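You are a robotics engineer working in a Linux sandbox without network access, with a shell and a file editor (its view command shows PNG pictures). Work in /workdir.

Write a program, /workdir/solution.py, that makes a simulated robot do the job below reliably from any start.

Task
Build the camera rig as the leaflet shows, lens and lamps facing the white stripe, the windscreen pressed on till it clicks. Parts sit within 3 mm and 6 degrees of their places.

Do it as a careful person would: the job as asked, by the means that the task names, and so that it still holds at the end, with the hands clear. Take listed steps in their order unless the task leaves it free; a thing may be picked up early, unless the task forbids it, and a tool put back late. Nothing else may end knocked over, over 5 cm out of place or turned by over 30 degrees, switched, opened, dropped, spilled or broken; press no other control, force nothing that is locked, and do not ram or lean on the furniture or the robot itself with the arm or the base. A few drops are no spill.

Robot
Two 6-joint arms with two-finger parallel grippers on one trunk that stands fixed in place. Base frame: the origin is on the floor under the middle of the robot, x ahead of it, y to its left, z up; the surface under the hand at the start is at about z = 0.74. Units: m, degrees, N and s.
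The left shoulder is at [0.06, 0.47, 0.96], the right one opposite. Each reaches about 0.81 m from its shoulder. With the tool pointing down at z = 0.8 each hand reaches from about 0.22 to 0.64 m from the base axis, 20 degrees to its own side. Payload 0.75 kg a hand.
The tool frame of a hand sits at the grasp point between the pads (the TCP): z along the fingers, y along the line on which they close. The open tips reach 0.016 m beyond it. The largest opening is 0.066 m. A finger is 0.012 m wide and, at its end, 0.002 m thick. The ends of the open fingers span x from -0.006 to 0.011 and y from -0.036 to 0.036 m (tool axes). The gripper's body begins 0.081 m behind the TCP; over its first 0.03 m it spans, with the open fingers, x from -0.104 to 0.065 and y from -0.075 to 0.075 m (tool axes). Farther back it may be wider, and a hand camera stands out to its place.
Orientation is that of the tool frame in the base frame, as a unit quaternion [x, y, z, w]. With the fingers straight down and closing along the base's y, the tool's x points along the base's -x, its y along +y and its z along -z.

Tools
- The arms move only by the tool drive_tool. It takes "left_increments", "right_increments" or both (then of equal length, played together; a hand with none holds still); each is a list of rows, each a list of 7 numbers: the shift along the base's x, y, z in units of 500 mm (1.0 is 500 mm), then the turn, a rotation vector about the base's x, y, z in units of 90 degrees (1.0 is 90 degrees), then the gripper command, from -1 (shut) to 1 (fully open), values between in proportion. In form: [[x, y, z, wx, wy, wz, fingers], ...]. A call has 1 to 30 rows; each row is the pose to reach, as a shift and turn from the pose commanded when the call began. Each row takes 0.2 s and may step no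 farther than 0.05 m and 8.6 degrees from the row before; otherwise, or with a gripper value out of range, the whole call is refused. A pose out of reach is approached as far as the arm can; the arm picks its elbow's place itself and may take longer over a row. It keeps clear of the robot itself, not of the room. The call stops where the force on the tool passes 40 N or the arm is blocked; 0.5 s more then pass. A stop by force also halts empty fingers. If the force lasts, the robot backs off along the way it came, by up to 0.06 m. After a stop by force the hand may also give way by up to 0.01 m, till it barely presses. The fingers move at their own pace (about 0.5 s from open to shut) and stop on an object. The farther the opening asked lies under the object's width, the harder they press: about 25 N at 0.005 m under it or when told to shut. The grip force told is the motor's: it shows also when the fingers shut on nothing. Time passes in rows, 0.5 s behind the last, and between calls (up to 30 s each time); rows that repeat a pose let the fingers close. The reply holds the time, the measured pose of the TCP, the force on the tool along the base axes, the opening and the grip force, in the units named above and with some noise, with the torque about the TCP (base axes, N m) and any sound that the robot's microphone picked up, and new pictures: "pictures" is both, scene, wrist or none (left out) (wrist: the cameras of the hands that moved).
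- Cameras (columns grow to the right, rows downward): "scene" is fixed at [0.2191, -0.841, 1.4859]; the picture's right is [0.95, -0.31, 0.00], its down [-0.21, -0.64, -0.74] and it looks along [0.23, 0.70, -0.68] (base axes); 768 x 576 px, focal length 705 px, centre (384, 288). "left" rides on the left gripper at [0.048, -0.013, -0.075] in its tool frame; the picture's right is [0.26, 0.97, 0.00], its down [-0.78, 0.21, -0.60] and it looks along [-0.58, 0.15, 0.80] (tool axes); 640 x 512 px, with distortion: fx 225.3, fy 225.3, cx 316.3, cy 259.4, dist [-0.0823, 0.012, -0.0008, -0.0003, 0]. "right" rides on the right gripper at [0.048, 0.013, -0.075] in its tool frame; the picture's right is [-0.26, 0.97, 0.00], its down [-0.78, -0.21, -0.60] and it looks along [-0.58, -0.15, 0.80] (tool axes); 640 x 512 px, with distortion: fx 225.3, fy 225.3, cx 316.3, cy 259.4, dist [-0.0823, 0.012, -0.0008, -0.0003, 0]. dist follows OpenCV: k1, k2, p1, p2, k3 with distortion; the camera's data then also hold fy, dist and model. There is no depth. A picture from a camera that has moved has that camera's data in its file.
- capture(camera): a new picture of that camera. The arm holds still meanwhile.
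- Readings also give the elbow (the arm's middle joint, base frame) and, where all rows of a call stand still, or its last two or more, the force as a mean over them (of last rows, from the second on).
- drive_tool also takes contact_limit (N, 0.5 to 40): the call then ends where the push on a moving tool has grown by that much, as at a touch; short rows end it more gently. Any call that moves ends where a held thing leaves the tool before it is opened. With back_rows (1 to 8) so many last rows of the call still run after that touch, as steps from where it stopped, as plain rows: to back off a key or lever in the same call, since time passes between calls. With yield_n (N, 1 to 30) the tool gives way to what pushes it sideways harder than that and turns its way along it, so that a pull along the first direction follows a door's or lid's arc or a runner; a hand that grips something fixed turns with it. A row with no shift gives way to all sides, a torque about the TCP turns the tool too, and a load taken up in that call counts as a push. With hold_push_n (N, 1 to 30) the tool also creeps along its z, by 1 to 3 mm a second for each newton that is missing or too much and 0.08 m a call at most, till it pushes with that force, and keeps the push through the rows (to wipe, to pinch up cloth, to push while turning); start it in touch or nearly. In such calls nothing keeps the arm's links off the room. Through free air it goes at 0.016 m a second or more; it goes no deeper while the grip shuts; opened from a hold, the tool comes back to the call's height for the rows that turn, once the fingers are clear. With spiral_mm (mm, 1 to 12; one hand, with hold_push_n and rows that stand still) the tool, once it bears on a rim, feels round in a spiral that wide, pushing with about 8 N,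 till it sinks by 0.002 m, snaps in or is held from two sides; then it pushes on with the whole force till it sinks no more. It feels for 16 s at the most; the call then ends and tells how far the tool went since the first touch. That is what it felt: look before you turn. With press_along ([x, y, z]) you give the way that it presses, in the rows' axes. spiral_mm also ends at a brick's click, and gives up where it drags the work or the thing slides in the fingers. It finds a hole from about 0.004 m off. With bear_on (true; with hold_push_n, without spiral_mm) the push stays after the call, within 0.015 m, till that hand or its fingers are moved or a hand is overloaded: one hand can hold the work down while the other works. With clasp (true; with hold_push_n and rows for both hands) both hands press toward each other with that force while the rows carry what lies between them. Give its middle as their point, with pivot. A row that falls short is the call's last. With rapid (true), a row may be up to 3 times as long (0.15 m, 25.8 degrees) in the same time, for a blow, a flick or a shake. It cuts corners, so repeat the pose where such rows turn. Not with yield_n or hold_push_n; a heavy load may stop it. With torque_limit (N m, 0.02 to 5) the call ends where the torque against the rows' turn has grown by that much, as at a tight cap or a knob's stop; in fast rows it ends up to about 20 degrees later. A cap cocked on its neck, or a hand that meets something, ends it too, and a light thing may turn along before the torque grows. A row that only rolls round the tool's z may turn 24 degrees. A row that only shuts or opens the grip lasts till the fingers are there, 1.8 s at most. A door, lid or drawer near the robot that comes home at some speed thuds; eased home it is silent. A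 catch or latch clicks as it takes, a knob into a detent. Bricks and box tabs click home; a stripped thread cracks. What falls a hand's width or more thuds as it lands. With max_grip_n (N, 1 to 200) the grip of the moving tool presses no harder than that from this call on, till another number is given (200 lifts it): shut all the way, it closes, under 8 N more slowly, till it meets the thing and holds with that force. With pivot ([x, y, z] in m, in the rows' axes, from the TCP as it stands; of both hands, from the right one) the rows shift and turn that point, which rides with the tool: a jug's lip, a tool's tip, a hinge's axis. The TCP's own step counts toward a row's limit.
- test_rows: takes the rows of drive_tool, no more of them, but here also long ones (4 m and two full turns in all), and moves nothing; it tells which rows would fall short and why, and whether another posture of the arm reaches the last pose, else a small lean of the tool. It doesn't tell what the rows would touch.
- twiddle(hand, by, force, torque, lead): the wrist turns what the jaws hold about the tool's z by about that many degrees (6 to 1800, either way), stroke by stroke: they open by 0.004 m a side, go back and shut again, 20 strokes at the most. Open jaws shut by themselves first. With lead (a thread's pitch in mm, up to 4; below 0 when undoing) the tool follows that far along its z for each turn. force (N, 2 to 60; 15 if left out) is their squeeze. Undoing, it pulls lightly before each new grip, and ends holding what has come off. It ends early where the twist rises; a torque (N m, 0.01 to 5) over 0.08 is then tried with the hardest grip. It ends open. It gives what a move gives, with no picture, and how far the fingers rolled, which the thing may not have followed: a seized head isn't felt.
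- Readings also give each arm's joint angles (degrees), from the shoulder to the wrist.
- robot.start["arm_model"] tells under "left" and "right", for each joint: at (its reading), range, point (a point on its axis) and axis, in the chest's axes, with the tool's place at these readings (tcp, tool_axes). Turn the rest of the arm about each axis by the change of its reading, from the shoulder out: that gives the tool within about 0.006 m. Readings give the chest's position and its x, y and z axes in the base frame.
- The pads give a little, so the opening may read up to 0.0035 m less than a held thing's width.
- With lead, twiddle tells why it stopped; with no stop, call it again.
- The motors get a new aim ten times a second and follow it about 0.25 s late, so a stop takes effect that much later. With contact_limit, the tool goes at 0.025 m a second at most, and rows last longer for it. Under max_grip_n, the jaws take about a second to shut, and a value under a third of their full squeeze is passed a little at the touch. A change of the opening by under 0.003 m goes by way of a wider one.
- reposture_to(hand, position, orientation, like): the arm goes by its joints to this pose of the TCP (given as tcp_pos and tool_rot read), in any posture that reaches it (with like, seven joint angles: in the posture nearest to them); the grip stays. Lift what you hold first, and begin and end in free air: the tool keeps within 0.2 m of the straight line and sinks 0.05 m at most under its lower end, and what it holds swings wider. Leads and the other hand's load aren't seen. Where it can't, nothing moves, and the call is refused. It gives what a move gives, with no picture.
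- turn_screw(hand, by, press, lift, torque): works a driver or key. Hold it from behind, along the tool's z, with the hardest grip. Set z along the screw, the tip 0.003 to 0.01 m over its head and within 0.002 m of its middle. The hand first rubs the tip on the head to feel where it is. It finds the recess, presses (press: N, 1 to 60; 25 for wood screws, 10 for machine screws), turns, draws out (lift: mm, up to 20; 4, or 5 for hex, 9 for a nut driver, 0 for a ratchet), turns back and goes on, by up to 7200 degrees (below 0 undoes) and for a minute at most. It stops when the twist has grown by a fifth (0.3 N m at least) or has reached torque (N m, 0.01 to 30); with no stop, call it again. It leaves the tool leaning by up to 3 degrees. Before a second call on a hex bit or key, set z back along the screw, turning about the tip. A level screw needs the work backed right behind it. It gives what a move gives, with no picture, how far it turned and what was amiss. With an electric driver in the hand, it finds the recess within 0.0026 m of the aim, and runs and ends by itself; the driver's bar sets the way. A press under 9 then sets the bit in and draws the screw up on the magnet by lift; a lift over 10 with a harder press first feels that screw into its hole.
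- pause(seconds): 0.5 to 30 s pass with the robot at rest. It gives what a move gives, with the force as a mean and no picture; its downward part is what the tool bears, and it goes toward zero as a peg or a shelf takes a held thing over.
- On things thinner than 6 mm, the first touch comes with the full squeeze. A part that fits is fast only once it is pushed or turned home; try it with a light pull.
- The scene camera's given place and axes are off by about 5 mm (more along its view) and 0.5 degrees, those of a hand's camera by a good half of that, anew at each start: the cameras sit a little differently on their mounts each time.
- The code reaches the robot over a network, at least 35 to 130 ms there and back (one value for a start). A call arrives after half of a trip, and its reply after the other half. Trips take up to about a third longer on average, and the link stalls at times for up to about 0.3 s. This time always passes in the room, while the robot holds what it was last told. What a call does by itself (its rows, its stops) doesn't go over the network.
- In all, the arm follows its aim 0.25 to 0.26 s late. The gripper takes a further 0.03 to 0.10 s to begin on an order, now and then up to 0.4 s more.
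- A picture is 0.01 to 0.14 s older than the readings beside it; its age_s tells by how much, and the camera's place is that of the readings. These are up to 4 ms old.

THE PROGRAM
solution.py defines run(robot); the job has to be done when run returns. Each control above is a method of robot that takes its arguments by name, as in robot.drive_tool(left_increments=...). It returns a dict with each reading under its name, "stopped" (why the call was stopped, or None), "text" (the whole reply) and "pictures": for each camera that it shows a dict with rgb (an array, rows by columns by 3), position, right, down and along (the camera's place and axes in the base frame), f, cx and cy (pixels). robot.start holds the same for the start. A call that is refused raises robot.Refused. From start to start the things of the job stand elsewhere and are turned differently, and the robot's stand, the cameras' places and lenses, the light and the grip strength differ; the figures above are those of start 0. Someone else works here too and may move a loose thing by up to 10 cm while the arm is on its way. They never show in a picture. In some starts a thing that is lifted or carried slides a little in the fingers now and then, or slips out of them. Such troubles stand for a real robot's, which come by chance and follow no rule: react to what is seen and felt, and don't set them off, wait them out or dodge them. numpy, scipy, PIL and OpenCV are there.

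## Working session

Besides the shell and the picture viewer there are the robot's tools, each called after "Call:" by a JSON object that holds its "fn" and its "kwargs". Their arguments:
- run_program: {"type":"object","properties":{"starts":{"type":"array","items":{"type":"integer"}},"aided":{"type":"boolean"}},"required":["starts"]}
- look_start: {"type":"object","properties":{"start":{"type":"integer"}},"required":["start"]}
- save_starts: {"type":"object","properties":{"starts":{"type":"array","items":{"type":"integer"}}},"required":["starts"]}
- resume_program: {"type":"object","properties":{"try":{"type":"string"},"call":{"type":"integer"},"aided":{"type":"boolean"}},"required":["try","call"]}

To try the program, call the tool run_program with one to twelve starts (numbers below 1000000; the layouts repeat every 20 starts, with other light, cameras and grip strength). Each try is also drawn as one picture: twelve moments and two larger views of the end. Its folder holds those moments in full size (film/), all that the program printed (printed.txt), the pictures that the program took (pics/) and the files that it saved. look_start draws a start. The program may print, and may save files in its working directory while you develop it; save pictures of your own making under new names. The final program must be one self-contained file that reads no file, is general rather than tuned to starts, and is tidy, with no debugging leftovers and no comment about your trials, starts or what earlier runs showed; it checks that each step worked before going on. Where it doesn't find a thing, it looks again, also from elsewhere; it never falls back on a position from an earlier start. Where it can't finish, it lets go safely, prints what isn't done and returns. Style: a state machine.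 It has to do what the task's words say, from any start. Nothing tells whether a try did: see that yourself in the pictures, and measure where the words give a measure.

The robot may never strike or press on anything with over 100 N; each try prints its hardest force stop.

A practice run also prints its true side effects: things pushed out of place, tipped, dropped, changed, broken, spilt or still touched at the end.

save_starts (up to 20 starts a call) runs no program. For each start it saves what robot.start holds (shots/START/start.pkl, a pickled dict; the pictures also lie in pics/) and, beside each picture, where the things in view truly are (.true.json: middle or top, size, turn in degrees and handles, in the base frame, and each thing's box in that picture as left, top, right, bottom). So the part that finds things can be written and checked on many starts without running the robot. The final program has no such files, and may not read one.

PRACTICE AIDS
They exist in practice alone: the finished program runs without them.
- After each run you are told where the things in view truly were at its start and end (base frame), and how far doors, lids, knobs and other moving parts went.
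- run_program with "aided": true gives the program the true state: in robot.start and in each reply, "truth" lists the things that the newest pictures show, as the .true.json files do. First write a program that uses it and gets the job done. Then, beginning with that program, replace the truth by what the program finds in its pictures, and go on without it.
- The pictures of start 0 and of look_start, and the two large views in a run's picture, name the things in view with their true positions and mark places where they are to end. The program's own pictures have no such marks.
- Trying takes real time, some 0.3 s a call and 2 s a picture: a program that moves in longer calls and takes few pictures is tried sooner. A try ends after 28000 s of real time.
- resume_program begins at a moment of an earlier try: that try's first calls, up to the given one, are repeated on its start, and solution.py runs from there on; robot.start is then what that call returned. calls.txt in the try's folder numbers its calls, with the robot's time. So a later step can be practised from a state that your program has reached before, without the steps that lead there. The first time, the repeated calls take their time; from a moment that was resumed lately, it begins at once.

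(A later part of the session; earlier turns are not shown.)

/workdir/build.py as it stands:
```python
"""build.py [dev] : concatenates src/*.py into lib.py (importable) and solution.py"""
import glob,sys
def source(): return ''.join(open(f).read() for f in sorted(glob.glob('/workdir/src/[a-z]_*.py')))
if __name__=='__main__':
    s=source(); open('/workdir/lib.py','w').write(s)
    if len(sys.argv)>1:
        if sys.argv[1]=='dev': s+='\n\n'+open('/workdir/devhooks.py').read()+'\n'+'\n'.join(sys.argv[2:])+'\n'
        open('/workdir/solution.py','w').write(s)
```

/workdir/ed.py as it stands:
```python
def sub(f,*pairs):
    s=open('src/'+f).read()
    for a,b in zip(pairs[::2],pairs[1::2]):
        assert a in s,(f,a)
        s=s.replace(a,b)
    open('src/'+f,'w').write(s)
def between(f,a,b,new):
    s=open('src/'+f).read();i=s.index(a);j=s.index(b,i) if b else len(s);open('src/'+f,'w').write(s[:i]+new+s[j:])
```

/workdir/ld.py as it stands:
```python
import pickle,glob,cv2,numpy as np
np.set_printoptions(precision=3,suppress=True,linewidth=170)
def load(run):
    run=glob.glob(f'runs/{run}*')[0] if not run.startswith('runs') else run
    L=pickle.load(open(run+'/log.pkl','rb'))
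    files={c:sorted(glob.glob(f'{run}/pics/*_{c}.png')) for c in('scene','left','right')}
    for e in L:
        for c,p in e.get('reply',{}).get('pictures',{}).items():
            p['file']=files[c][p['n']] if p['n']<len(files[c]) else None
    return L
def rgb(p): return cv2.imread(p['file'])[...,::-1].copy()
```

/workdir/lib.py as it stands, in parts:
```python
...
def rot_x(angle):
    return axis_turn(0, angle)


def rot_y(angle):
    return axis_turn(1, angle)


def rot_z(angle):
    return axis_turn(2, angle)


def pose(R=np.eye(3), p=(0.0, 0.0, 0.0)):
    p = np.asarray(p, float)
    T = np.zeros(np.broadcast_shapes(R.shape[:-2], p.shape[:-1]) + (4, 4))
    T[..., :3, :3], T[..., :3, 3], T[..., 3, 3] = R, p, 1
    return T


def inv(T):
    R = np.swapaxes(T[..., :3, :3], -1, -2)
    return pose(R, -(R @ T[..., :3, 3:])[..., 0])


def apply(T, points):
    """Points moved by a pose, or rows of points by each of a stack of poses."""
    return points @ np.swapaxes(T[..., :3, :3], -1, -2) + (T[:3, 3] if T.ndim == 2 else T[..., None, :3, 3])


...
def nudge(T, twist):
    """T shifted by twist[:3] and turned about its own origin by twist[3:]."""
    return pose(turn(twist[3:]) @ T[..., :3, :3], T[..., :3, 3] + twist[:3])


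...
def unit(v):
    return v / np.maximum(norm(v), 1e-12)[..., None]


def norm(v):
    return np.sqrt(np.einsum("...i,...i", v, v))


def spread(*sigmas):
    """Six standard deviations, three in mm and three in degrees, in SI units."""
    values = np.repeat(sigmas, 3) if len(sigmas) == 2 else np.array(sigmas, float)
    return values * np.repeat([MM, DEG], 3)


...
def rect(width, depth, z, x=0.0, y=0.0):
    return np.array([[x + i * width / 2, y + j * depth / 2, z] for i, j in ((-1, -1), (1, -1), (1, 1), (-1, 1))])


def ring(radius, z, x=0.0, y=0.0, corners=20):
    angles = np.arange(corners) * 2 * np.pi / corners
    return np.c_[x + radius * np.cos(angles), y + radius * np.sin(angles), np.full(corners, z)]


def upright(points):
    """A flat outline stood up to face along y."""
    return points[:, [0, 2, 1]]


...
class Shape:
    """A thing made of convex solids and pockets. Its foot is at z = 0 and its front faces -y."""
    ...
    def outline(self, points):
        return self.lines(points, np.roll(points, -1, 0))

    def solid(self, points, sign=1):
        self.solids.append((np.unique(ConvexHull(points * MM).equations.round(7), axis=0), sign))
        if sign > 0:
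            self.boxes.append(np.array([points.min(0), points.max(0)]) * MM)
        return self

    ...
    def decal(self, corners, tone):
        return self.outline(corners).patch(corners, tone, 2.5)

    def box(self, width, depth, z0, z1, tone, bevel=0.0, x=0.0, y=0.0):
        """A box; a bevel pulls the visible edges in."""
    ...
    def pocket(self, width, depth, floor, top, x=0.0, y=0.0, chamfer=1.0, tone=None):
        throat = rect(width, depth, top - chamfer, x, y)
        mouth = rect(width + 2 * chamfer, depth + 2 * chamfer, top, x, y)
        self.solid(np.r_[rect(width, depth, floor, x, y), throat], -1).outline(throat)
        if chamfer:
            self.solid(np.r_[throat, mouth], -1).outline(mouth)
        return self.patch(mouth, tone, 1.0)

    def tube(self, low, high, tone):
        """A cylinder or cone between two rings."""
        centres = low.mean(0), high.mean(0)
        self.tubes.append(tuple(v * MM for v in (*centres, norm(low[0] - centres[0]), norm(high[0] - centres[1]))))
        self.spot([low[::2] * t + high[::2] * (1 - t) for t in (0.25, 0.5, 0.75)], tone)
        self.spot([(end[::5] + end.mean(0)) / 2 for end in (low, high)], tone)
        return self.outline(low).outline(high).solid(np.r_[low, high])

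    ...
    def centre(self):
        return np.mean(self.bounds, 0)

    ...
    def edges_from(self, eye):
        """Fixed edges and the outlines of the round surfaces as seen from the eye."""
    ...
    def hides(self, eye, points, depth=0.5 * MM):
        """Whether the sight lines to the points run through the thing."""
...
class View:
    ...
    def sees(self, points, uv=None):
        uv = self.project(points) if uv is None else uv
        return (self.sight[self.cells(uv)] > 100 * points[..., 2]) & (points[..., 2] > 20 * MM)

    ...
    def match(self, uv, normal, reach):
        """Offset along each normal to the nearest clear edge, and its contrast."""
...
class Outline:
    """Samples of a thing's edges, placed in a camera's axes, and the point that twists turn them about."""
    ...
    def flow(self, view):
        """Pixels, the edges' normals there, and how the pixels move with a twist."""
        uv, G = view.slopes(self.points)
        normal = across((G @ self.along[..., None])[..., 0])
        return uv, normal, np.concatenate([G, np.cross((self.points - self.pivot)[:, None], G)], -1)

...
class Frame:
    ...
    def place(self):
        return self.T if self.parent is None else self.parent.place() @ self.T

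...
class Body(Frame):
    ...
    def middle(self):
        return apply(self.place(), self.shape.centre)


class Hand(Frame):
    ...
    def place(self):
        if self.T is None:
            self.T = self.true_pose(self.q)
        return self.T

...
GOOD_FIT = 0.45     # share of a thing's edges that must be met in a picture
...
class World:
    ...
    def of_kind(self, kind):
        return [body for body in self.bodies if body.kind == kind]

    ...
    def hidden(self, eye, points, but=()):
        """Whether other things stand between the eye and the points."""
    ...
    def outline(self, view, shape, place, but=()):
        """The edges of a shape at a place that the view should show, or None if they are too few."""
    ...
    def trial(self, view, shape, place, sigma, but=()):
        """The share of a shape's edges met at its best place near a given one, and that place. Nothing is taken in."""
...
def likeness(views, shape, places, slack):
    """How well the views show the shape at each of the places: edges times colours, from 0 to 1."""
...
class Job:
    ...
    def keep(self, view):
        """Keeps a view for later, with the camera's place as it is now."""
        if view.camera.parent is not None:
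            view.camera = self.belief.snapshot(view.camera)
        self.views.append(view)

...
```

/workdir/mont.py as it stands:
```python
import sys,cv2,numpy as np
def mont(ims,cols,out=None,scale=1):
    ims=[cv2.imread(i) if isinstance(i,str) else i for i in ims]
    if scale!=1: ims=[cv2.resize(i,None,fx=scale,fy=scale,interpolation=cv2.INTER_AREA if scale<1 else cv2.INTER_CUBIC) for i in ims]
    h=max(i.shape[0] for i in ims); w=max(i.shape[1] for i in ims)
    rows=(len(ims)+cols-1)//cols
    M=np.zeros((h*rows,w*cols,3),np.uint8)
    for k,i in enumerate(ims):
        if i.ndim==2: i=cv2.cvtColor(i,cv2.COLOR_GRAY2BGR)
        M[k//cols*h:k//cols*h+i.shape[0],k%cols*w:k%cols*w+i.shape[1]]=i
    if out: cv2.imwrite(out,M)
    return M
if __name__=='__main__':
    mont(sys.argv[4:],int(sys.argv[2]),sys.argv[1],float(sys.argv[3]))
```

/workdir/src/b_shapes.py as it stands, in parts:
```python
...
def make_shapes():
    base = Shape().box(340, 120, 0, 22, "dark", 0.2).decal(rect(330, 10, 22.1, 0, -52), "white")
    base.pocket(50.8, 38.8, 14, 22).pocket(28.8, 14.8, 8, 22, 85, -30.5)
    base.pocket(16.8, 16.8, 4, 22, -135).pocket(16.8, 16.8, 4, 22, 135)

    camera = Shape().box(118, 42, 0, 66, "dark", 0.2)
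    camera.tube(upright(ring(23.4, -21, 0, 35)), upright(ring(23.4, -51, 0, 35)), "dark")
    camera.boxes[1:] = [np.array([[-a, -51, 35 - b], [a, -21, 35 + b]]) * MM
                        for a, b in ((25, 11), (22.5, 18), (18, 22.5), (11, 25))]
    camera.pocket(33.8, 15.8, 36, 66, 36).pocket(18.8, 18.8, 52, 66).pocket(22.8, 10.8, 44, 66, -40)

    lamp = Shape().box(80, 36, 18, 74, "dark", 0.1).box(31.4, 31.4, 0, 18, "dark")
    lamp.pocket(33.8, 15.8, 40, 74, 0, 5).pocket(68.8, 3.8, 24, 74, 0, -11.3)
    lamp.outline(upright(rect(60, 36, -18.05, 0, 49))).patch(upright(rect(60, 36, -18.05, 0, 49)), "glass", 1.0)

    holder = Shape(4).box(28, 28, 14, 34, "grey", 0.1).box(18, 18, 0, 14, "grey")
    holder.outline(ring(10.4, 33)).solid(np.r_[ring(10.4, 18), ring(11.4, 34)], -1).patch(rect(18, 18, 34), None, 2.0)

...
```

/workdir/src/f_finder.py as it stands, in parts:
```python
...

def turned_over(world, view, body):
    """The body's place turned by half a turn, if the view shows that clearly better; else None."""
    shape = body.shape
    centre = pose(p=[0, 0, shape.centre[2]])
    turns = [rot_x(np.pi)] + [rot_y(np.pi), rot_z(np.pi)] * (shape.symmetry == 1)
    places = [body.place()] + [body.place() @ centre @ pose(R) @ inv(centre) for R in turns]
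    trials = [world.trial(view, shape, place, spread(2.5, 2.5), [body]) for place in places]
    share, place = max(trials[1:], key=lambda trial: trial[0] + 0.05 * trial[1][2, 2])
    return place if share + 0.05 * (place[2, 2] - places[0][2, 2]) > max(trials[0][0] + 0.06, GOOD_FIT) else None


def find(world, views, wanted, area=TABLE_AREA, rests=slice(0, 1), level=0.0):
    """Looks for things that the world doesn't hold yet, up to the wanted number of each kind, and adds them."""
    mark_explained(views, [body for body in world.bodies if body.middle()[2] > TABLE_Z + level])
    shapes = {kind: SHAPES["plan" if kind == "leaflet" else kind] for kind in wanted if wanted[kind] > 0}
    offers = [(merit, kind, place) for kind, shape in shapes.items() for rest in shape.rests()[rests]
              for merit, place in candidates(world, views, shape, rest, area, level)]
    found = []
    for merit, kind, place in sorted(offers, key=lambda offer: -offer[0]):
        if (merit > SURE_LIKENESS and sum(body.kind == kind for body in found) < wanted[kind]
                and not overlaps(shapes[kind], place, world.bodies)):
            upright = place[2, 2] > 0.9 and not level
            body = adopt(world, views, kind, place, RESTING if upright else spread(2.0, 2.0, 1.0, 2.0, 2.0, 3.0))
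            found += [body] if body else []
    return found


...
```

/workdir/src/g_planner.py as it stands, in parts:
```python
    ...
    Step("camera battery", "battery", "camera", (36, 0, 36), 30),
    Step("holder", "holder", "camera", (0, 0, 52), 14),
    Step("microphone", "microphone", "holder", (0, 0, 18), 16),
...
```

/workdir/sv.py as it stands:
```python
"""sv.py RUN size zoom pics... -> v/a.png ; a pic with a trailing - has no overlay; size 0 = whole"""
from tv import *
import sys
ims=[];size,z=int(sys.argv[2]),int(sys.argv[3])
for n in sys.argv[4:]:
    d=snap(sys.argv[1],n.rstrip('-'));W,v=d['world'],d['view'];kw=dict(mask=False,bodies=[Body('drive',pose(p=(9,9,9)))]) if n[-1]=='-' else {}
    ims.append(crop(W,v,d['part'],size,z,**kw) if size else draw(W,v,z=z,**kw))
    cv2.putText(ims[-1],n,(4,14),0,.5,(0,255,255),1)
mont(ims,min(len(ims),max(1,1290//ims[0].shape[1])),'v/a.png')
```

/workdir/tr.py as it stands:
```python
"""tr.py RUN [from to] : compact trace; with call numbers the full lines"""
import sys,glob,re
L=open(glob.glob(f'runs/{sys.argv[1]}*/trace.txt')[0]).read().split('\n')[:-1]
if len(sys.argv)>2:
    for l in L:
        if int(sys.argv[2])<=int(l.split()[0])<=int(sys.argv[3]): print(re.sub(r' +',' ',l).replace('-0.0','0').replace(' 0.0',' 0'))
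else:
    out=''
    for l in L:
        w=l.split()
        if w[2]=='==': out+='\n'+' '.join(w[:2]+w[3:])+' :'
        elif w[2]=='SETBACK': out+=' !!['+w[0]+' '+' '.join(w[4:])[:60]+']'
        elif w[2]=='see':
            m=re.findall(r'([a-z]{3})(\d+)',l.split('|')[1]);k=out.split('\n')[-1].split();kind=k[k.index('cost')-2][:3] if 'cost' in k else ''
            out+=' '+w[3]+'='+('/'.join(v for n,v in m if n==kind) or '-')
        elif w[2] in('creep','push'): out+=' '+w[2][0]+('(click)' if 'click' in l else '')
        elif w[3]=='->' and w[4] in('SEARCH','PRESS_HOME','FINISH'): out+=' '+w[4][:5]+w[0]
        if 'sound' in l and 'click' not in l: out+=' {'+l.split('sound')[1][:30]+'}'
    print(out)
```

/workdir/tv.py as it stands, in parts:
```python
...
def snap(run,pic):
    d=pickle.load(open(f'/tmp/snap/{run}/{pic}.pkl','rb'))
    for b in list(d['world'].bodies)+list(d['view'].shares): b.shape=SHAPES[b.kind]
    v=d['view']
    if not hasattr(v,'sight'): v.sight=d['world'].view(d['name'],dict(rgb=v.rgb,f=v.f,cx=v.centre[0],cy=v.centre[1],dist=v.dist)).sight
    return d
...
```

```bash
cd /workdir && export OMP_NUM_THREADS=1 OPENBLAS_NUM_THREADS=1 && python tr.py 011 | cut -c1-600 && time python rp.py 011 2>&1 | tail -3 && ls /tmp/snap/011 && python sv.py 011 0 1 r22 r22-
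```

```text
6 17 riser riser right cost 1.2 seats lean 10>10 w 38 : r6=84 r7=79 c c r8=71 r9=73 r10=72 c r11=72 c p r12=72 PRESS18 p p r13=74
23 70 remote remote right cost 0.1 seats lean 0>0 w 28 : r14=65 r15=53 c r16=55 r17=77 r18=76 c r19=76 c p r20=77 PRESS33 p p r21=72
38 97 camera camera right cost 1.4 seats lean 0>1 w 42 : r22=66 !![39 no way to take the part] SEARC39 r23=-
40 106 camera camera right cost 1.4 seats lean 0>1 w 42 : r24=65 !![41 no way to take the part] SEARC41 r25=-
42 113 camera camera right cost 1.4 seats lean 0>1 w 42 : r26=65 FINIS43
camera: no way to take the part
Not done: camera, drive, camera battery, holder, microphone, windscreen, left pole, right pole, left lamp, right lamp, left battery, right battery, left filter, right filter
clock 122 calls 44 real 46 cpu 46 {'camera': 7}
log.pkl
r10.pkl
r11.pkl
r12.pkl
r13.pkl
r14.pkl
r15.pkl
r16.pkl
r17.pkl
r18.pkl
r19.pkl
r20.pkl
r21.pkl
r22.pkl
r23.pkl
r24.pkl
r25.pkl
r26.pkl
r6.pkl
r7.pkl
r8.pkl
r9.pkl
trace.txt
real	0m47.603s
user	0m45.197s
sys	0m1.234s
```

View /workdir/v/a.png

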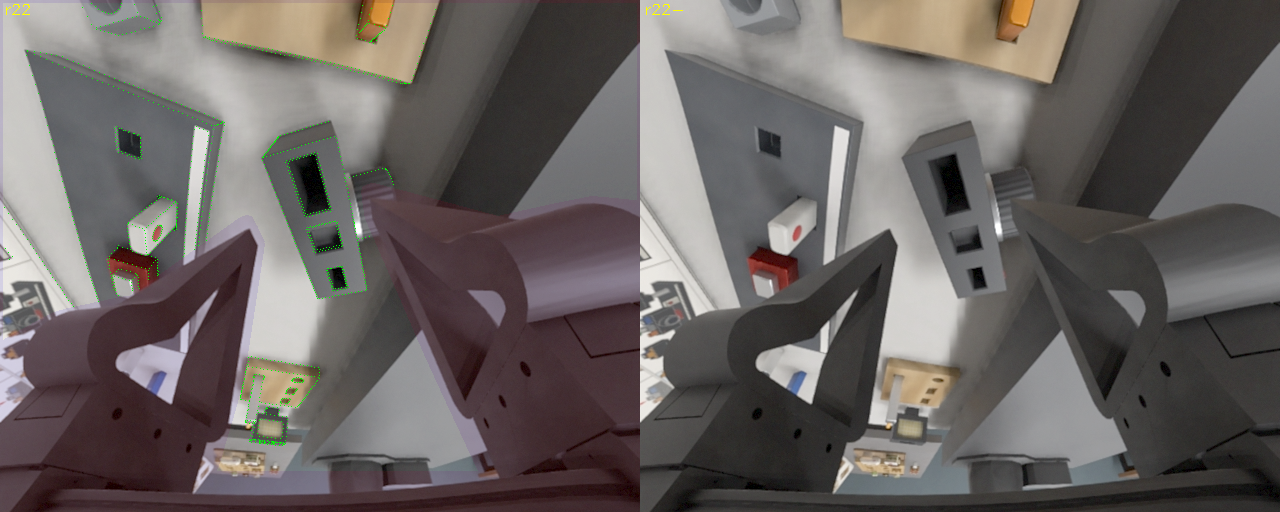

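```bash
cd /workdir && export OMP_NUM_THREADS=1 OPENBLAS_NUM_THREADS=1 && cat > u1.py <<'E'
from tv import *
import sys
for pic in sys.argv[2:]:
    d=snap(sys.argv[1],pic);W,v,b=d['world'],d['view'],d['part']
    shape=b.shape;centre=pose(p=[0,0,shape.centre[2]])
    turns=[np.eye(3),rot_x(np.pi),rot_y(np.pi),rot_z(np.pi)]
    out=[]
    for R in turns:
        pl=b.place()@centre@pose(R)@inv(centre)
        o=W.outline(v,shape,pl,[b])
        s,p=W.trial(v,shape,pl,spread(2.5,2.5),[b])
        out.append('%.2f n%d w%.0f lk%.2f'%(s,len(o.points),np.sqrt(o.weights).sum(),likeness([v],shape,p[None],1)[0]))
    print(pic,b.kind,out)
E
python u1.py 011 r22 r24 r26 r6 r14; python sv.py 011 220 3 r22 r22-
```

```text
r22 camera ['0.67 n429 w227 lk0.69', '0.71 n206 w91 lk0.42', '0.90 n201 w87 lk0.61', '0.38 n427 w228 lk0.25']
r24 camera ['0.66 n449 w232 lk0.71', '0.79 n204 w85 lk0.41', '0.90 n208 w88 lk0.62', '0.39 n438 w227 lk0.27']
r26 camera ['0.65 n449 w232 lk0.70', '0.78 n206 w87 lk0.42', '0.89 n209 w88 lk0.62', '0.38 n439 w228 lk0.27']
r6 riser ['0.85 n223 w124 lk0.60', '0.94 n149 w76 lk0.69', '0.94 n149 w76 lk0.69', '0.85 n223 w124 lk0.59']
r14 remote ['0.69 n143 w84 lk0.53', '0.54 n143 w84 lk0.30', '0.54 n143 w84 lk0.28', '0.69 n143 w84 lk0.52']
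```

View /workdir/v/a.png

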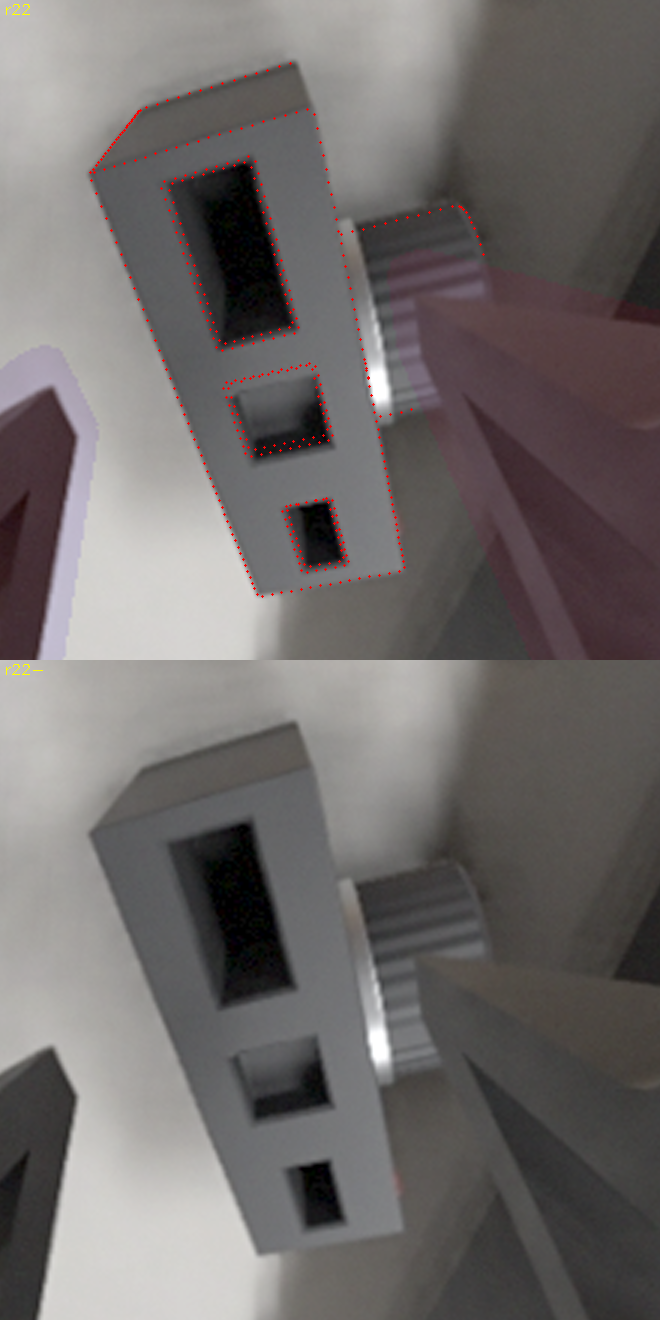

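```bash
cd /workdir && python - <<'E'
import pickle
d=pickle.load(open('fit1.pkl','rb'))
print(type(d), d.keys() if isinstance(d,dict) else len(d))
x=d[0] if not isinstance(d,dict) else d.get('dims')
print({k:round(float(v),2) for k,v in x.items()})
E
grep -n "cam" shapes0.py | head -20
```

```text
<class 'tuple'> 3
4: camera=dict(d=42,lr=21,lz=30,ly=-51,c=2,bx=35,bw=35,bd=17,hw=18,hz=54,dx=-35,dw=24,dd=12,bz=36,dz=44),
17:    if kind=='camera':
36:NAMES={'rig base':'base','camera riser':'riser','video camera':'camera','blue battery':'battery','memory drive':'drive','microphone holder':'holder','pencil microphone':'mic','shutter remote':'remote','lamp pole':'pole','panel lamp':'lamp','amber filter':'filter','green windscreen':'wind'}Traceback (most recent call last):
  File "<stdin>", line 5, in <module>
TypeError: float() argument must be a string or a real number, not 'dict'
```

```bash
cd /workdir && python - <<'E'
import pickle
d=pickle.load(open('fit1.pkl','rb'))
for k,v in d[0].items(): print(k,{a:round(float(b),1) for a,b in v.items()})
E
sed -n 15,24p shapes0.py | cut -c1-400; ls start0/pics shots | head -30; cat runs/011*/*.txt | grep -i -A40 "truly" | head -60; ls runs/011*
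```

```text
base {'rw': 51.7, 'rd': 39.3, 'rz': 15.9, 'ry': -1.0, 'px': 134.7, 'py': -0.9, 'pw': 16.4, 'pz': 6.3, 'mx': 85.4, 'my': -31.3, 'mw': 28.6, 'md': 15.3, 'mz': 9.8, 'sw': 330.5, 'sd': 10.4, 'sy': -52.6, 'c': 0.0}
riser {'h': 25.2, 'tw': 29.4, 'td': 17.5}
camera {'d': 41.4, 'lr': 23.4, 'lz': 35.0, 'ly': -50.9, 'c': 0.9, 'bx': 36.1, 'bw': 33.6, 'bd': 15.6, 'hw': 18.7, 'hz': 52.3, 'dx': -40.2, 'dw': 22.8, 'dd': 10.5, 'bz': 37.0, 'dz': 45.0}
battery {'w': 32.2, 'd': 14.1, 'h': 47.7, 'lw': 24.3, 'ld': 8.2}
drive {'w': 21.0, 'd': 9.2, 'h': 43.9}
holder {'h': 13.5, 'tw': 17.1, 'r': 10.4, 'rc': 10.7, 'c': 1.1}
mic {'r': 9.9, 'rc': 9.8, 'h': 46.0}
remote {'w': 26.9, 'd': 14.0, 'h': 53.6, 'r': 6.7, 'bz': 41.0}
pole {'w': 15.3, 'h': 84.5}
lamp {'h': 18.1, 'nw': 31.4, 'nd': 31.3, 'ny': 0.0, 'by': 5.0, 'bw': 33.8, 'bd': 15.9, 'sy': -11.3, 'sw': 69.1, 'sd': 3.5, 'c': 1.0, 'c2': 0.9, 'ww': 59.9, 'wh': 36.0, 'wz': 49.0}
filter {'h': 54.2, 't': 2.9, 'tw': 29.2}
wind {'h': 33.0, 'r': 11.0}
rackl {'w': 170.4, 'd': 130.3, 'h': 17.6, 'px': 50.3, 'py': 40.3, 'fx': -30.0, 'fy': 40.0, 'ax': 60.5, 'ay': -29.9, 'ar': 10.9, 'bx': 5.3, 'by': -30.5, 'bw': 35.0, 'bd': 17.7, 'cx': -54.9, 'cy': -30.2, 'cw': 35.1, 'cd': 17.1}
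rackr {'w': 170.2, 'd': 121.8, 'h': 17.7, 'px': -50.3, 'py': 36.0, 'fx': 30.0, 'fy': 40.0, 'ax': -60.0, 'ay': -30.0, 'bx': 0.3, 'by': -35.3, 'bw': 30.1, 'bd': 17.6, 'cx': 58.1, 'cy': -34.0, 'cw': 34.7, 'cd': 17.0}
        for x in(-d.px,d.px): s.pocket(d.pw,d.pw,d.pz,22,x,d.py,d.c)
    if kind=='riser': s.box(50,38,0,d.h).box(d.tw,d.td,d.h,36)
    if kind=='camera':
        s.box(118,d.d,0,66).tube(front(ring(d.lr,-d.d/2,0,d.lz)),front(ring(d.lr,d.ly,0,d.lz)))
        s.pocket(d.bw,d.bd,d.bz,66,d.bx,0,d.c).pocket(d.hw,d.hw,d.hz,66,0,0,d.c).pocket(d.dw,d.dd,d.dz,66,d.dx,0,d.c)
    if kind=='battery': s.box(d.w,d.d,0,d.h).line(rect(d.lw,d.ld,d.h+.1))
    if kind=='drive': s.box(d.w,d.d,0,d.h)
    if kind=='holder': s.box(28,28,d.h,34).box(d.tw,d.tw,0,d.h).tube(ring(d.r,34-d.c),ring(d.rc,34),-1)
    if kind=='mic': s.tube(ring(d.r,0),ring(d.r,d.h)).tube(ring(d.rc,d.h),ring(d.rc,64))
    if kind=='remote':
shots:
0
1
10
11
12
13
14
15
16
17
18
19
2
3
4
5
6
7
8
9

start0/pics:
000_left.json
000_left.png
000_right.json
000_right.png
000_scene.json
000_scene.png
calls.txt
film
film.png
log.pkl
pics
printed.txt
prog.py
solution.py
trace.txt
```

```bash
cd /workdir && export OMP_NUM_THREADS=1 OPENBLAS_NUM_THREADS=1 && cat > dims.py <<'E'
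"""dims.py KIND RUN[,RUN] [maxdist] : fits the dims of a kind jointly over the snapshots"""
from tv import *
import sys
class D(dict):
    __getattr__=dict.__getitem__
def make(kind,d):
    S=Shape()
    if kind=='camera':
        S.box(118,d.d,0,66,'dark',d.bev).tube(upright(ring(d.lr,-d.d/2,d.lx,d.lz)),upright(ring(d.lr,d.ly,d.lx,d.lz)),'dark')
        return S.pocket(d.bw,d.bd,36,66,d.bx,d.by,d.c).pocket(d.hw,d.hd,52,66,d.hx,d.hy,d.c).pocket(d.dw,d.dd,44,66,d.dx,d.dy,d.c)
    if kind=='base':
        S.box(340,d.d,0,22,'dark',.2).decal(rect(d.sw,d.sd,22.1,0,d.sy),'white')
        S.pocket(d.rw,d.rd,14,22,d.rx,d.ry,d.c).pocket(d.mw,d.md,8,22,d.mx,d.my,d.c)
        return S.pocket(d.pw,d.pw,4,22,d.p1,d.py,d.c).pocket(d.pw,d.pw,4,22,d.p2,d.py,d.c)
    if kind=='lamp':
        S.box(80,d.d,d.h,74,'dark',.1).box(d.nw,d.nd,0,d.h,'dark',0,0,d.ny).pocket(d.bw,d.bd,40,74,d.bx,d.by,d.c).pocket(d.sw,d.sd,24,74,0,d.sy,d.c2)
        return S.outline(upright(rect(d.ww,d.wh,-d.d/2-.05,0,d.wz)))
    if kind=='riser': return S.box(50,d.d,0,d.h,'red',.1).box(d.tw,d.td,d.h,36,'pale',0,d.tx,d.ty)
    if kind=='holder':
        S.box(28,28,d.h,34,'grey',.1).box(d.tw,d.tw,0,d.h,'grey');return S.outline(ring(d.r,d.rz)).solid(np.r_[ring(10.4,18),ring(11.4,34)],-1)
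    if kind=='battery': return S.box(d.w,d.d,0,48,'blue').decal(rect(d.lw,d.ld,48.05),'white')
    if kind=='drive': return S.box(d.w,d.d,0,44,'orange')
    if kind=='pole': return S.box(d.w,d.w,0,85,'pale')
    if kind=='filter': return S.box(68,d.t,0,d.h,'amber').box(d.tw,d.td,d.h,70,'amber')
    if kind=='microphone': return S.tube(ring(d.r,0),ring(d.r,d.h),'pale').tube(ring(d.rc,d.h),ring(d.rc,64),'dark')
    if kind=='windscreen': return S.tube(ring(18,0),ring(18,d.h),'green').tube(ring(18,d.h),ring(d.r,d.t),'green')
INIT=dict(camera=dict(d=42,bev=.2,lr=23.4,lx=0,lz=35,ly=-51,bw=33.8,bd=15.8,bx=36,by=0,c=1,hw=18.8,hd=18.8,hx=-2,hy=0,dw=22.8,dd=10.8,dx=-40,dy=0),
 base=dict(d=120,sw=330,sd=10,sy=-52,rw=50.8,rd=38.8,rx=0,ry=0,c=1,mw=28.8,md=14.8,mx=85,my=-30.5,pw=16.8,p1=-135,p2=135,py=0),
 lamp=dict(d=36,h=18,nw=31.4,nd=31.4,ny=0,bw=33.8,bd=15.8,bx=0,by=5,c=1,c2=1,sw=68.8,sd=3.8,sy=-11.3,ww=60,wh=36,wz=49),
 riser=dict(d=38,h=25,tw=29.4,td=17.4,tx=0,ty=0),holder=dict(h=14,tw=18,r=10.4,rz=33),battery=dict(w=32.2,d=14.2,lw=24.3,ld=8.2),drive=dict(w=21.2,d=9.2),
 pole=dict(w=15.3),filter=dict(t=3,h=54,tw=29.2,td=5.7),microphone=dict(r=9.9,rc=9.8,h=46),windscreen=dict(h=33,r=11,t=40))
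kind=sys.argv[1];d=D(INIT[kind]);maxd=float(sys.argv[3]) if len(sys.argv)>3 else .2
obs=[]
for run in sys.argv[2].split(','):
    for f in sorted(glob.glob(f'/tmp/snap/{run}/[lr][0-9]*.pkl')):
        s=snap(run,os.path.basename(f)[:-4]);W,v=s['world'],s['view']
        for b in W.of_kind(kind):
            if v.shares.get(b,0)>.45 and norm(b.middle()-v.camera.place()[:3,3])<maxd and b.place()[2,2]>.8: obs.append([W,v,b,inv(v.camera.place())@b.place()])
print(len(obs),'views');keys=list(d)
for it in range(5):
    S=make(kind,d);Sk=[make(kind,D(d,**{k:d[k]+.01})) for k in keys];H=np.eye(len(keys))/3**2;g=np.array([INIT[kind][k]-d[k] for k in keys])/3**2;loc=[];rs=[]
    for o in obs:
        W,v,b,T=o;eye=inv(T)[:3,3];E=S.edges_from(eye);al=E[:,1]-E[:,0]
        n=np.ceil(norm(al)/norm(E.mean(1)-eye)*v.f/3).astype(int).clip(1,70);wh=np.repeat(np.arange(len(E)),n);t=((np.arange(len(wh))-np.repeat(np.cumsum(n)-n,n)+.5)/n[wh])[:,None]
        pts=lambda E:E[wh,0]*(1-t)+E[wh,1]*t
        P=pts(E);keep=~S.hides(eye,P)&v.sees(apply(T,P))&(norm(np.cross(unit(al)[wh],unit(P-eye)))>.2)
        if keep.sum()<12: loc.append(None);continue
        keep&=~W.hidden(v.camera.place()[:3,3],apply(v.camera.place()@T,P),[b])
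        if keep.sum()<12: loc.append(None);continue
        Pc=apply(T,P[keep]);O=Outline(Pc,unit(al)[wh][keep]@T[:3,:3].T,1/(1+n[wh][keep]/10),T[:3,3]);uv,nm,J=O.flow(v);J=(nm[:,None]@J)[:,0]
        off,con=v.match(uv,nm,3 if it<2 else 1.5);w=O.weights*((con-1.5)/5).clip(0,1)/(1+(off/(1.5 if it<2 else .7))**2)**2/.45**2
        K=np.array([(J[:,:3]*((pts(s.edges_from(eye))-P)[keep]@T[:3,:3].T)).sum(1)/.01 for s in Sk]).T
        A=np.linalg.inv(J.T*w@J+np.diag(spread(1.0,1.0)**-2));B=J.T*w@K;bb=J.T*w@off
        H+=K.T*w@K-B.T@A@B;g+=K.T*w@off-B.T@A@bb;loc.append((A,B,bb));rs.append(np.average(off**2,weights=w+1e-9))
    x=np.linalg.solve(H,g)
    for k,e in zip(keys,x): d[k]+=e
    for o,l in zip(obs,loc):
        if l: o[3]=nudge(o[3],l[0]@(l[2]-l[1]@x))
print('rms %.2f'%np.sqrt(np.mean(rs)),' '.join('%s=%.2f(%.2f)'%(k,d[k],s) for k,s in zip(keys,np.sqrt(np.diag(np.linalg.inv(H))))))
E
python dims.py camera 011 .25; python dims.py base 011 .25; python dims.py riser 011
```

```text
8 views
rms 0.18 d=41.24(0.21) bev=-0.48(0.13) lr=24.70(0.41) lx=0.34(1.29) lz=34.65(2.52) ly=-50.72(0.57) bw=34.13(2.68) bd=15.96(0.16) bx=36.65(1.35) by=0.07(0.10) c=0.05(0.09) hw=18.80(3.00) hd=18.80(3.00) hx=-2.00(3.00) hy=0.00(3.00) dw=22.80(3.00) dd=10.80(3.00) dx=-40.00(3.00) dy=0.00(3.00)
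13 views
rms 0.26 d=119.40(0.20) sw=331.38(0.25) sd=10.38(0.05) sy=-51.75(0.11) rw=52.62(0.36) rd=40.63(0.22) rx=0.13(0.27) ry=0.30(0.12) c=0.09(0.04) mw=30.12(0.16) md=15.20(0.15) mx=84.88(0.19) my=-30.06(0.12) pw=15.51(0.10) p1=-133.98(0.22) p2=135.00(3.00) py=-0.47(0.13)
13 views
rms 0.30 d=38.23(0.07) h=26.22(0.06) tw=29.87(0.07) td=17.90(0.05) tx=0.43(0.05) ty=-0.25(0.04)
```

```bash
cd /workdir && export OMP_NUM_THREADS=1 OPENBLAS_NUM_THREADS=1 && sed -i "s/keys=list(d)/keys=[k for k in d if k not in('bev',)]/" dims.py && python dims.py camera 011 .25; python tr.py 011 6 37 | cut -c1-130; grep -v "^$" runs/011*/printed.txt | tail -5
```

```text
8 views
rms 0.21 d=42.04(0.10) lr=24.42(0.38) lx=0.34(1.19) lz=34.40(2.33) ly=-50.06(0.51) bw=34.60(0.09) bd=15.81(0.07) bx=35.92(0.07) by=-0.00(0.06) c=0.02(0.03) hw=19.07(0.11) hd=19.29(0.11) hx=-1.94(0.10) hy=-0.14(0.07) dw=22.34(0.17) dd=11.26(0.10) dx=-39.42(0.14) dy=-0.03(0.08)
6 17 travel 6 | F -3.7 3.2 0.2 w 66.0
6 17 survey -> CHOOSE
6 17 == riser riser right cost 1.2 seats lean 10>10 w 38
7 44 travel 13 tool -527.0 -132.3 -204.2 18.6 0 102.8 | F 2.8 0.6 1.5 w 66.0
8 48 travel 15 tool 5.9 4.3 -59.3 -1.5 -0.3 1.0 | F 0.2 0.1 0.4 w 52.2
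8 48 see r6 tool 5.9 5.5 -59.8 -1.6 -0.1 0.7 | bas71 ris84
9 50 slide 7 tool -0.1 0.1 -12.1 -0.3 0 -0.1 | F -2.4 -4.0 0.9 w 52.2
9 50 see r7 tool -0.1 0.1 -12.2 -0.2 0.1 -0.1 | ris79 bas62
10 52 creep 2 tool -4.5 -2.8 -3.6 0.7 -1.2 -0.1 | F 0.9 0 1.9 w 52.2
11 53 creep 2 tool 0.6 0.6 1.1 -0.2 0.2 -0.1 | F 0.1 -0.3 -0.3 w 52.2
11 53 approach -> GRASP
12 54 grip 2 tool 1.5 0.9 1.2 -0.3 0.3 -0.1 | F 1.0 0.8 7.0 w 37.1
13 56 slide 6 inhand -1.7 0 -1.2 0 -0.3 0 | F 0 1.0 -4.5 w 37.1
13 56 see r8 inhand -2.0 0.1 -0.8 -0.2 -1.0 0.3 | bas66 ris71
13 56 grasp -> CARRY
14 58 travel 7 miss -0.3 -0.6 30.6 0 -0.1 0.1 | F -4.3 -5.1 -0.1 w 37.1
14 58 see r9 miss -1.1 -0.4 30.8 -0.4 0.1 0.5 | bas76 ris73
14 58 carry -> INSERT
15 60 slide 4 miss 0 -2.0 19.6 -0.1 -0.2 -0.1 | F 1.2 -0.4 0.1 w 37.1
15 60 see r10 miss -0.3 -1.8 19.7 0.3 0 0.1 | bas77 ris72
16 62 creep 2 miss -0.1 0.3 12.9 1.0 0.1 0.1 | F 0.8 1.5 0.1 w 37.1
16 62 see r11 miss 0 0.4 13.0 1.8 0 -0.3 | bas76 ris72
17 63 creep 2 miss -0.5 0.2 4.5 1.7 0.1 -0.3 | F 0.8 1.4 0.7 w 37.1
18 64 push 1 miss -0.4 -0.1 3.1 1.9 0.2 0 | F 3.5 3.6 0.8 w 37.1
18 64 see r12 miss -0.4 -0.1 3.0 2.2 0 -0.3 | bas76 ris72
18 64 insert -> PRESS_HOME
19 65 slide 1 miss -0.8 -0.2 0.2 2.1 0.1 -0.2 | F 0.8 -0.1 2.2 w 37.1
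20 66 push 1 miss -0.8 -0.2 0.1 2.1 0.1 -0.2 | F 0.2 0.5 4.2 w 37.1
20 66 press_home -> CHECK
21 67 push 1 miss -0.9 -0.2 0.2 2.2 0.1 -0.2 | F -1.4 -1.8 1.3 w 37.1
22 68 grip 2 seat -0.9 -0.2 0.2 2.2 0.1 -0.2 | F -0.5 -1.2 0.5 w 46.3
23 70 slide 5 seat -0.9 -0.2 0.2 2.2 0.1 -0.2 | F 4.4 4.9 -1.4 w 46.3
23 70 see r13 seat -0.4 -0.1 0.1 1.0 1.6 -2.1 | bas76 ris74
23 70 check -> CHOOSE
23 70 == remote remote right cost 0.1 seats lean 0>0 w 28
24 73 travel 12 tool 1.4 4.7 -61.8 0.2 -0.8 0 | F -0.3 -0.2 1.2 w 42.5
24 73 see r14 tool 1.3 4.3 -61.7 0.6 -0.6 2.9 | rem65
25 76 slide 8 tool -1.4 1.7 -12.0 -0.4 -0.2 0 | F 0.9 0.6 1.5 w 42.5
25 76 see r15 tool -1.6 1.4 -11.7 -0.1 -0.2 0.4 | rem53 bas84
26 78 creep 2 tool -0.7 0.5 -0.8 -0.2 -0.2 0.3 | F 0.4 0.1 1.6 w 42.5
26 78 approach -> GRASP
27 79 grip 2 tool 0 1.0 1.1 -0.3 -0.2 0.1 | F 0.8 0.4 2.8 w 26.6
28 81 slide 6 inhand 0.1 0 -1.1 0 0.2 0 | F 0.3 0.5 -2.7 w 26.6
28 81 see r16 inhand 0.6 0.6 -0.8 -0.8 0.8 0.4 | rem55
28 81 grasp -> CARRY
29 85 travel 14 miss 3.2 2.8 34.1 0.5 -1.9 -0.2 | F 0.5 1.7 1.5 w 26.6
29 85 see r17 miss 3.5 2.1 31.4 -1.9 -1.4 0 | bas80 rem77
29 85 carry -> INSERT
30 87 slide 3 miss 0.7 -0.7 23.0 0.1 -0.3 0 | F 4.9 4.2 -2.4 w 26.6
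30 87 see r18 miss 0.8 -0.8 22.7 -0.4 -0.1 0.1 | bas79 rem76
31 89 creep 2 miss 0.4 -0.2 18.1 0 0 -0.1 | F -0.5 -1.6 1.2 w 26.6
31 89 see r19 miss 0.4 -0.2 17.8 -0.2 0.1 0 | bas78 rem76
32 90 creep 2 miss 0.3 -0.9 11.3 -0.2 0 0 | F 0.2 0.3 1.8 w 26.6
33 91 push 1 miss 1.2 -0.3 10.1 0.1 -1.5 -0.2 | F -0.9 -0.7 2.0 w 26.6
33 91 see r20 miss 1.2 0 10.0 0.5 -1.5 -0.2 | bas76 rem77
33 91 insert -> PRESS_HOME
34 92 slide 2 miss 0 0.4 -0.5 0.4 -1.5 0.1 | F 1.5 1.2 3.3 w 26.6
35 93 push 1 miss 0.2 0.6 -1.6 0.6 -2.7 0.2 | F -0.4 -0.5 2.3 w 26.6
35 93 press_home -> CHECK
36 94 push 1 miss 0.2 0.5 -1.0 0.9 -3.9 0.2 | F -2.6 -1.1 -3.2 w 26.6
37 95 grip 2 seat 0.2 0.5 -1.0 0.9 -3.9 0.2 | F -2.6 -3.1 0.9 w 35.7
camera: no way to take the part
camera: no way to take the part
Not done: camera, drive, camera battery, holder, microphone, windscreen, left pole, right pole, left lamp, right lamp, left battery, right battery, left filter, right filter
clock 122 calls 44 real 178 cpu 45 {'camera': 7}
```

```bash
cd /workdir && export OMP_NUM_THREADS=1 OPENBLAS_NUM_THREADS=1 && python - <<'E'
from ed import *
sub('b_shapes.py','.pocket(18.8, 18.8, 52, 66).','.pocket(18.8, 18.8, 52, 66, -2).')
sub('g_planner.py','"camera", (0, 0, 52), 14)','"camera", (-2, 0, 52), 14)')
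between('f_finder.py','def turned_over','def find(world','''def turned_over(world, view, body):
    """The body's place turned by half a turn, if the view shows clearly more of its edges there; else None."""
    def evidence(place):
        share, place = world.trial(view, shape, place, spread(2.5, 2.5), [body])
        outline = world.outline(view, shape, place, [body])
        return (share - 0.35) * np.sqrt(outline.weights).sum() if outline and share >= GOOD_FIT else 0.0, place

    shape = body.shape
    centre = pose(p=[0, 0, shape.centre[2]])
    turns = [rot_x(np.pi), rot_y(np.pi)] * (body.place()[2, 2] < 0.7) + [rot_z(np.pi)] * (shape.symmetry == 1)
    merit, place = max((evidence(body.place() @ centre @ pose(R) @ inv(centre)) for R in turns),
                       key=lambda pair: pair[0], default=(0, None))
    return place if merit > 0 and merit > 1.15 * evidence(body.place())[0] else None


''')
E
python build.py dev "MAX_CLOCK=700"
```

```text
(no output)
```

Call:
{"fn": "run_program", "kwargs": {"starts": [63], "aided": true}}

```text
start 63: the program ran to its end; ended at 47 s after 8 calls; force stops 0; side effects: none; picture: runs/012_start63/film.png
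truly, at the start (base frame, m): rig base middle [0.445, -0.056, 0.751], turned -103.0 degrees; camera riser middle [0.269, -0.004, 0.758], turned 101.0 degrees; video camera middle [0.249, -0.167, 0.773], turned -65.0 degrees; blue battery middle [0.523, 0.27, 0.764], turned -136.0 degrees; memory drive middle [0.259, -0.282, 0.768], turned -91.0 degrees; microphone holder middle [0.398, -0.268, 0.757], turned -72.0 degrees; pencil microphone middle [0.535, 0.174, 0.772], turned 120.0 degrees; shutter remote middle [0.422, -0.406, 0.768], turned -26.0 degrees; lamp pole middle [0.313, 0.184, 0.788], turned -97.0 degrees; panel lamp middle [0.283, 0.419, 0.777], turned -11.0 degrees; amber filter middle [0.323, 0.274, 0.781], turned -97.0 degrees; blue battery middle [0.434, 0.272, 0.764], turned -150.0 degrees; lamp pole middle [0.329, -0.291, 0.788], turned -91.0 degrees; panel lamp middle [0.532, -0.312, 0.777], turned -144.0 degrees; amber filter middle [0.329, -0.381, 0.781], turned -91.0 degrees; blue battery middle [0.355, -0.488, 0.764], turned 15.0 degrees
truly, at the end (base frame, m): rig base middle [0.445, -0.056, 0.751], turned -103.0 degrees; camera riser middle [0.269, -0.004, 0.758], turned 101.0 degrees; video camera middle [0.249, -0.167, 0.773], turned -65.0 degrees; blue battery middle [0.523, 0.27, 0.764], turned -136.0 degrees; memory drive middle [0.259, -0.282, 0.768], turned -91.0 degrees; microphone holder middle [0.398, -0.268, 0.757], turned -72.0 degrees; pencil microphone middle [0.535, 0.174, 0.772], turned 120.0 degrees; shutter remote middle [0.422, -0.406, 0.768], turned -26.0 degrees; lamp pole middle [0.313, 0.184, 0.788], turned -97.0 degrees; panel lamp middle [0.283, 0.419, 0.777], turned -11.0 degrees; amber filter middle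 [0.323, 0.274, 0.781], turned -97.0 degrees; blue battery middle [0.434, 0.272, 0.764], turned -150.0 degrees; panel lamp middle [0.532, -0.312, 0.777], turned -144.0 degrees; amber filter middle [0.329, -0.381, 0.781], turned -91.0 degrees; blue battery middle [0.355, -0.488, 0.764], turned 15.0 degrees; green windscreen middle [0.55, -0.47, 0.76], turned 28.0 degrees
Traceback (most recent call last):
  File "solution.py", line 2219, in run
    try: job.run()
         ~~~~~~~^^
  File "solution.py", line 1812, in run
    state = getattr(self, state.name.lower())()
  File "solution.py", line 2187, in wrapped
    try: r = f()
             ~^^
  File "solution.py", line 2018, in approach
    other_way = turned_over(self.world, view, part)
  File "solution.py", line 1170, in turned_over
    turns = [rot_x(np.pi), rot_y(np.pi)] * (body.place()[2, 2] < 0.7) + [rot_z(np.pi)] * (shape.symmetry == 1)
            ~~~~~~~~~~~~~~~~~~~~~~~~~~~~~^~~~~~~~~~~~~~~~~~~~~~~~~~~~
TypeError: can't multiply sequence by non-int of type 'numpy.bool'

clock 47 calls 8 real 80 cpu 29 {}
```

```bash
cd /workdir && export OMP_NUM_THREADS=1 OPENBLAS_NUM_THREADS=1 && python - <<'E'
from ed import *
sub('f_finder.py','''    turns = [rot_x(np.pi), rot_y(np.pi)] * (body.place()[2, 2] < 0.7) + [rot_z(np.pi)] * (shape.symmetry == 1)
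''','''    turns = [rot_z(np.pi)] if shape.symmetry == 1 else []
    if body.place()[2, 2] < 0.7:
        turns += [rot_x(np.pi), rot_y(np.pi)]
''')
E
cat > u1.py <<'E'
from tv import *
import sys
for pic in sys.argv[2:]:
    d=snap(sys.argv[1],pic);W,v,b=d['world'],d['view'],d['part']
    print(pic,b.kind,turned_over(W,v,b) is not None)
E
python u1.py 011 r22 r24 r6 r14 && python build.py dev "MAX_CLOCK=700"
```

```text
r22 camera False
r24 camera False
r6 riser False
r14 remote False
```

Call:
{"fn": "run_program", "kwargs": {"starts": [63], "aided": true}}

```text
start 63: the program ran to its end; ended at 712 s after 417 calls; force stops 0; side effects: cr battery1 is still touched; picture: runs/013_start63/film.png
truly, at the start (base frame, m): rig base middle [0.445, -0.056, 0.751], turned -103.0 degrees; camera riser middle [0.269, -0.004, 0.758], turned 101.0 degrees; video camera middle [0.249, -0.167, 0.773], turned -65.0 degrees; blue battery middle [0.523, 0.27, 0.764], turned -136.0 degrees; memory drive middle [0.259, -0.282, 0.768], turned -91.0 degrees; microphone holder middle [0.398, -0.268, 0.757], turned -72.0 degrees; pencil microphone middle [0.535, 0.174, 0.772], turned 120.0 degrees; shutter remote middle [0.422, -0.406, 0.768], turned -26.0 degrees; lamp pole middle [0.313, 0.184, 0.788], turned -97.0 degrees; panel lamp middle [0.283, 0.419, 0.777], turned -11.0 degrees; amber filter middle [0.323, 0.274, 0.781], turned -97.0 degrees; blue battery middle [0.434, 0.272, 0.764], turned -150.0 degrees; lamp pole middle [0.329, -0.291, 0.788], turned -91.0 degrees; panel lamp middle [0.532, -0.312, 0.777], turned -144.0 degrees; amber filter middle [0.329, -0.381, 0.781], turned -91.0 degrees; blue battery middle [0.355, -0.488, 0.764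], turned 15.0 degrees
truly, at the end (base frame, m): rig base middle [0.445, -0.056, 0.751], turned -103.0 degrees; camera riser middle [0.445, -0.056, 0.772], turned 77.0 degrees; video camera middle [0.43, -0.053, 0.813], turned -102.0 degrees; blue battery middle [0.483, 0.074, 0.884], turned -103.0 degrees; memory drive middle [0.453, -0.017, 0.846], turned 78.0 degrees; microphone holder middle [0.446, -0.053, 0.853], turned -101.0 degrees; pencil microphone middle [0.446, -0.053, 0.885], turned 140.0 degrees; shutter remote middle [0.397, -0.132, 0.776], turned -104.0 degrees; lamp pole middle [0.475, 0.076, 0.788], turned -103.0 degrees; panel lamp middle [0.476, 0.075, 0.853], turned -103.0 degrees; amber filter middle [0.323, 0.274, 0.781], turned -97.0 degrees; blue battery middle [0.459, 0.078, 0.918], turned -101.0 degrees; lamp pole middle [0.414, -0.188, 0.788], turned -13.0 degrees; panel lamp middle [0.414, -0.188, 0.853], turned -101.0 degrees; amber filter middle [0.329, -0.381, 0.781], turned -91.0 degrees; blue battery middle [0.438, -0.091, 0.84], turned 78.0 degrees
left battery: the part isn't in its place
left battery: the part won't go in
clock 712 calls 417 real 1207 cpu 132 {'left battery': 2}
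```

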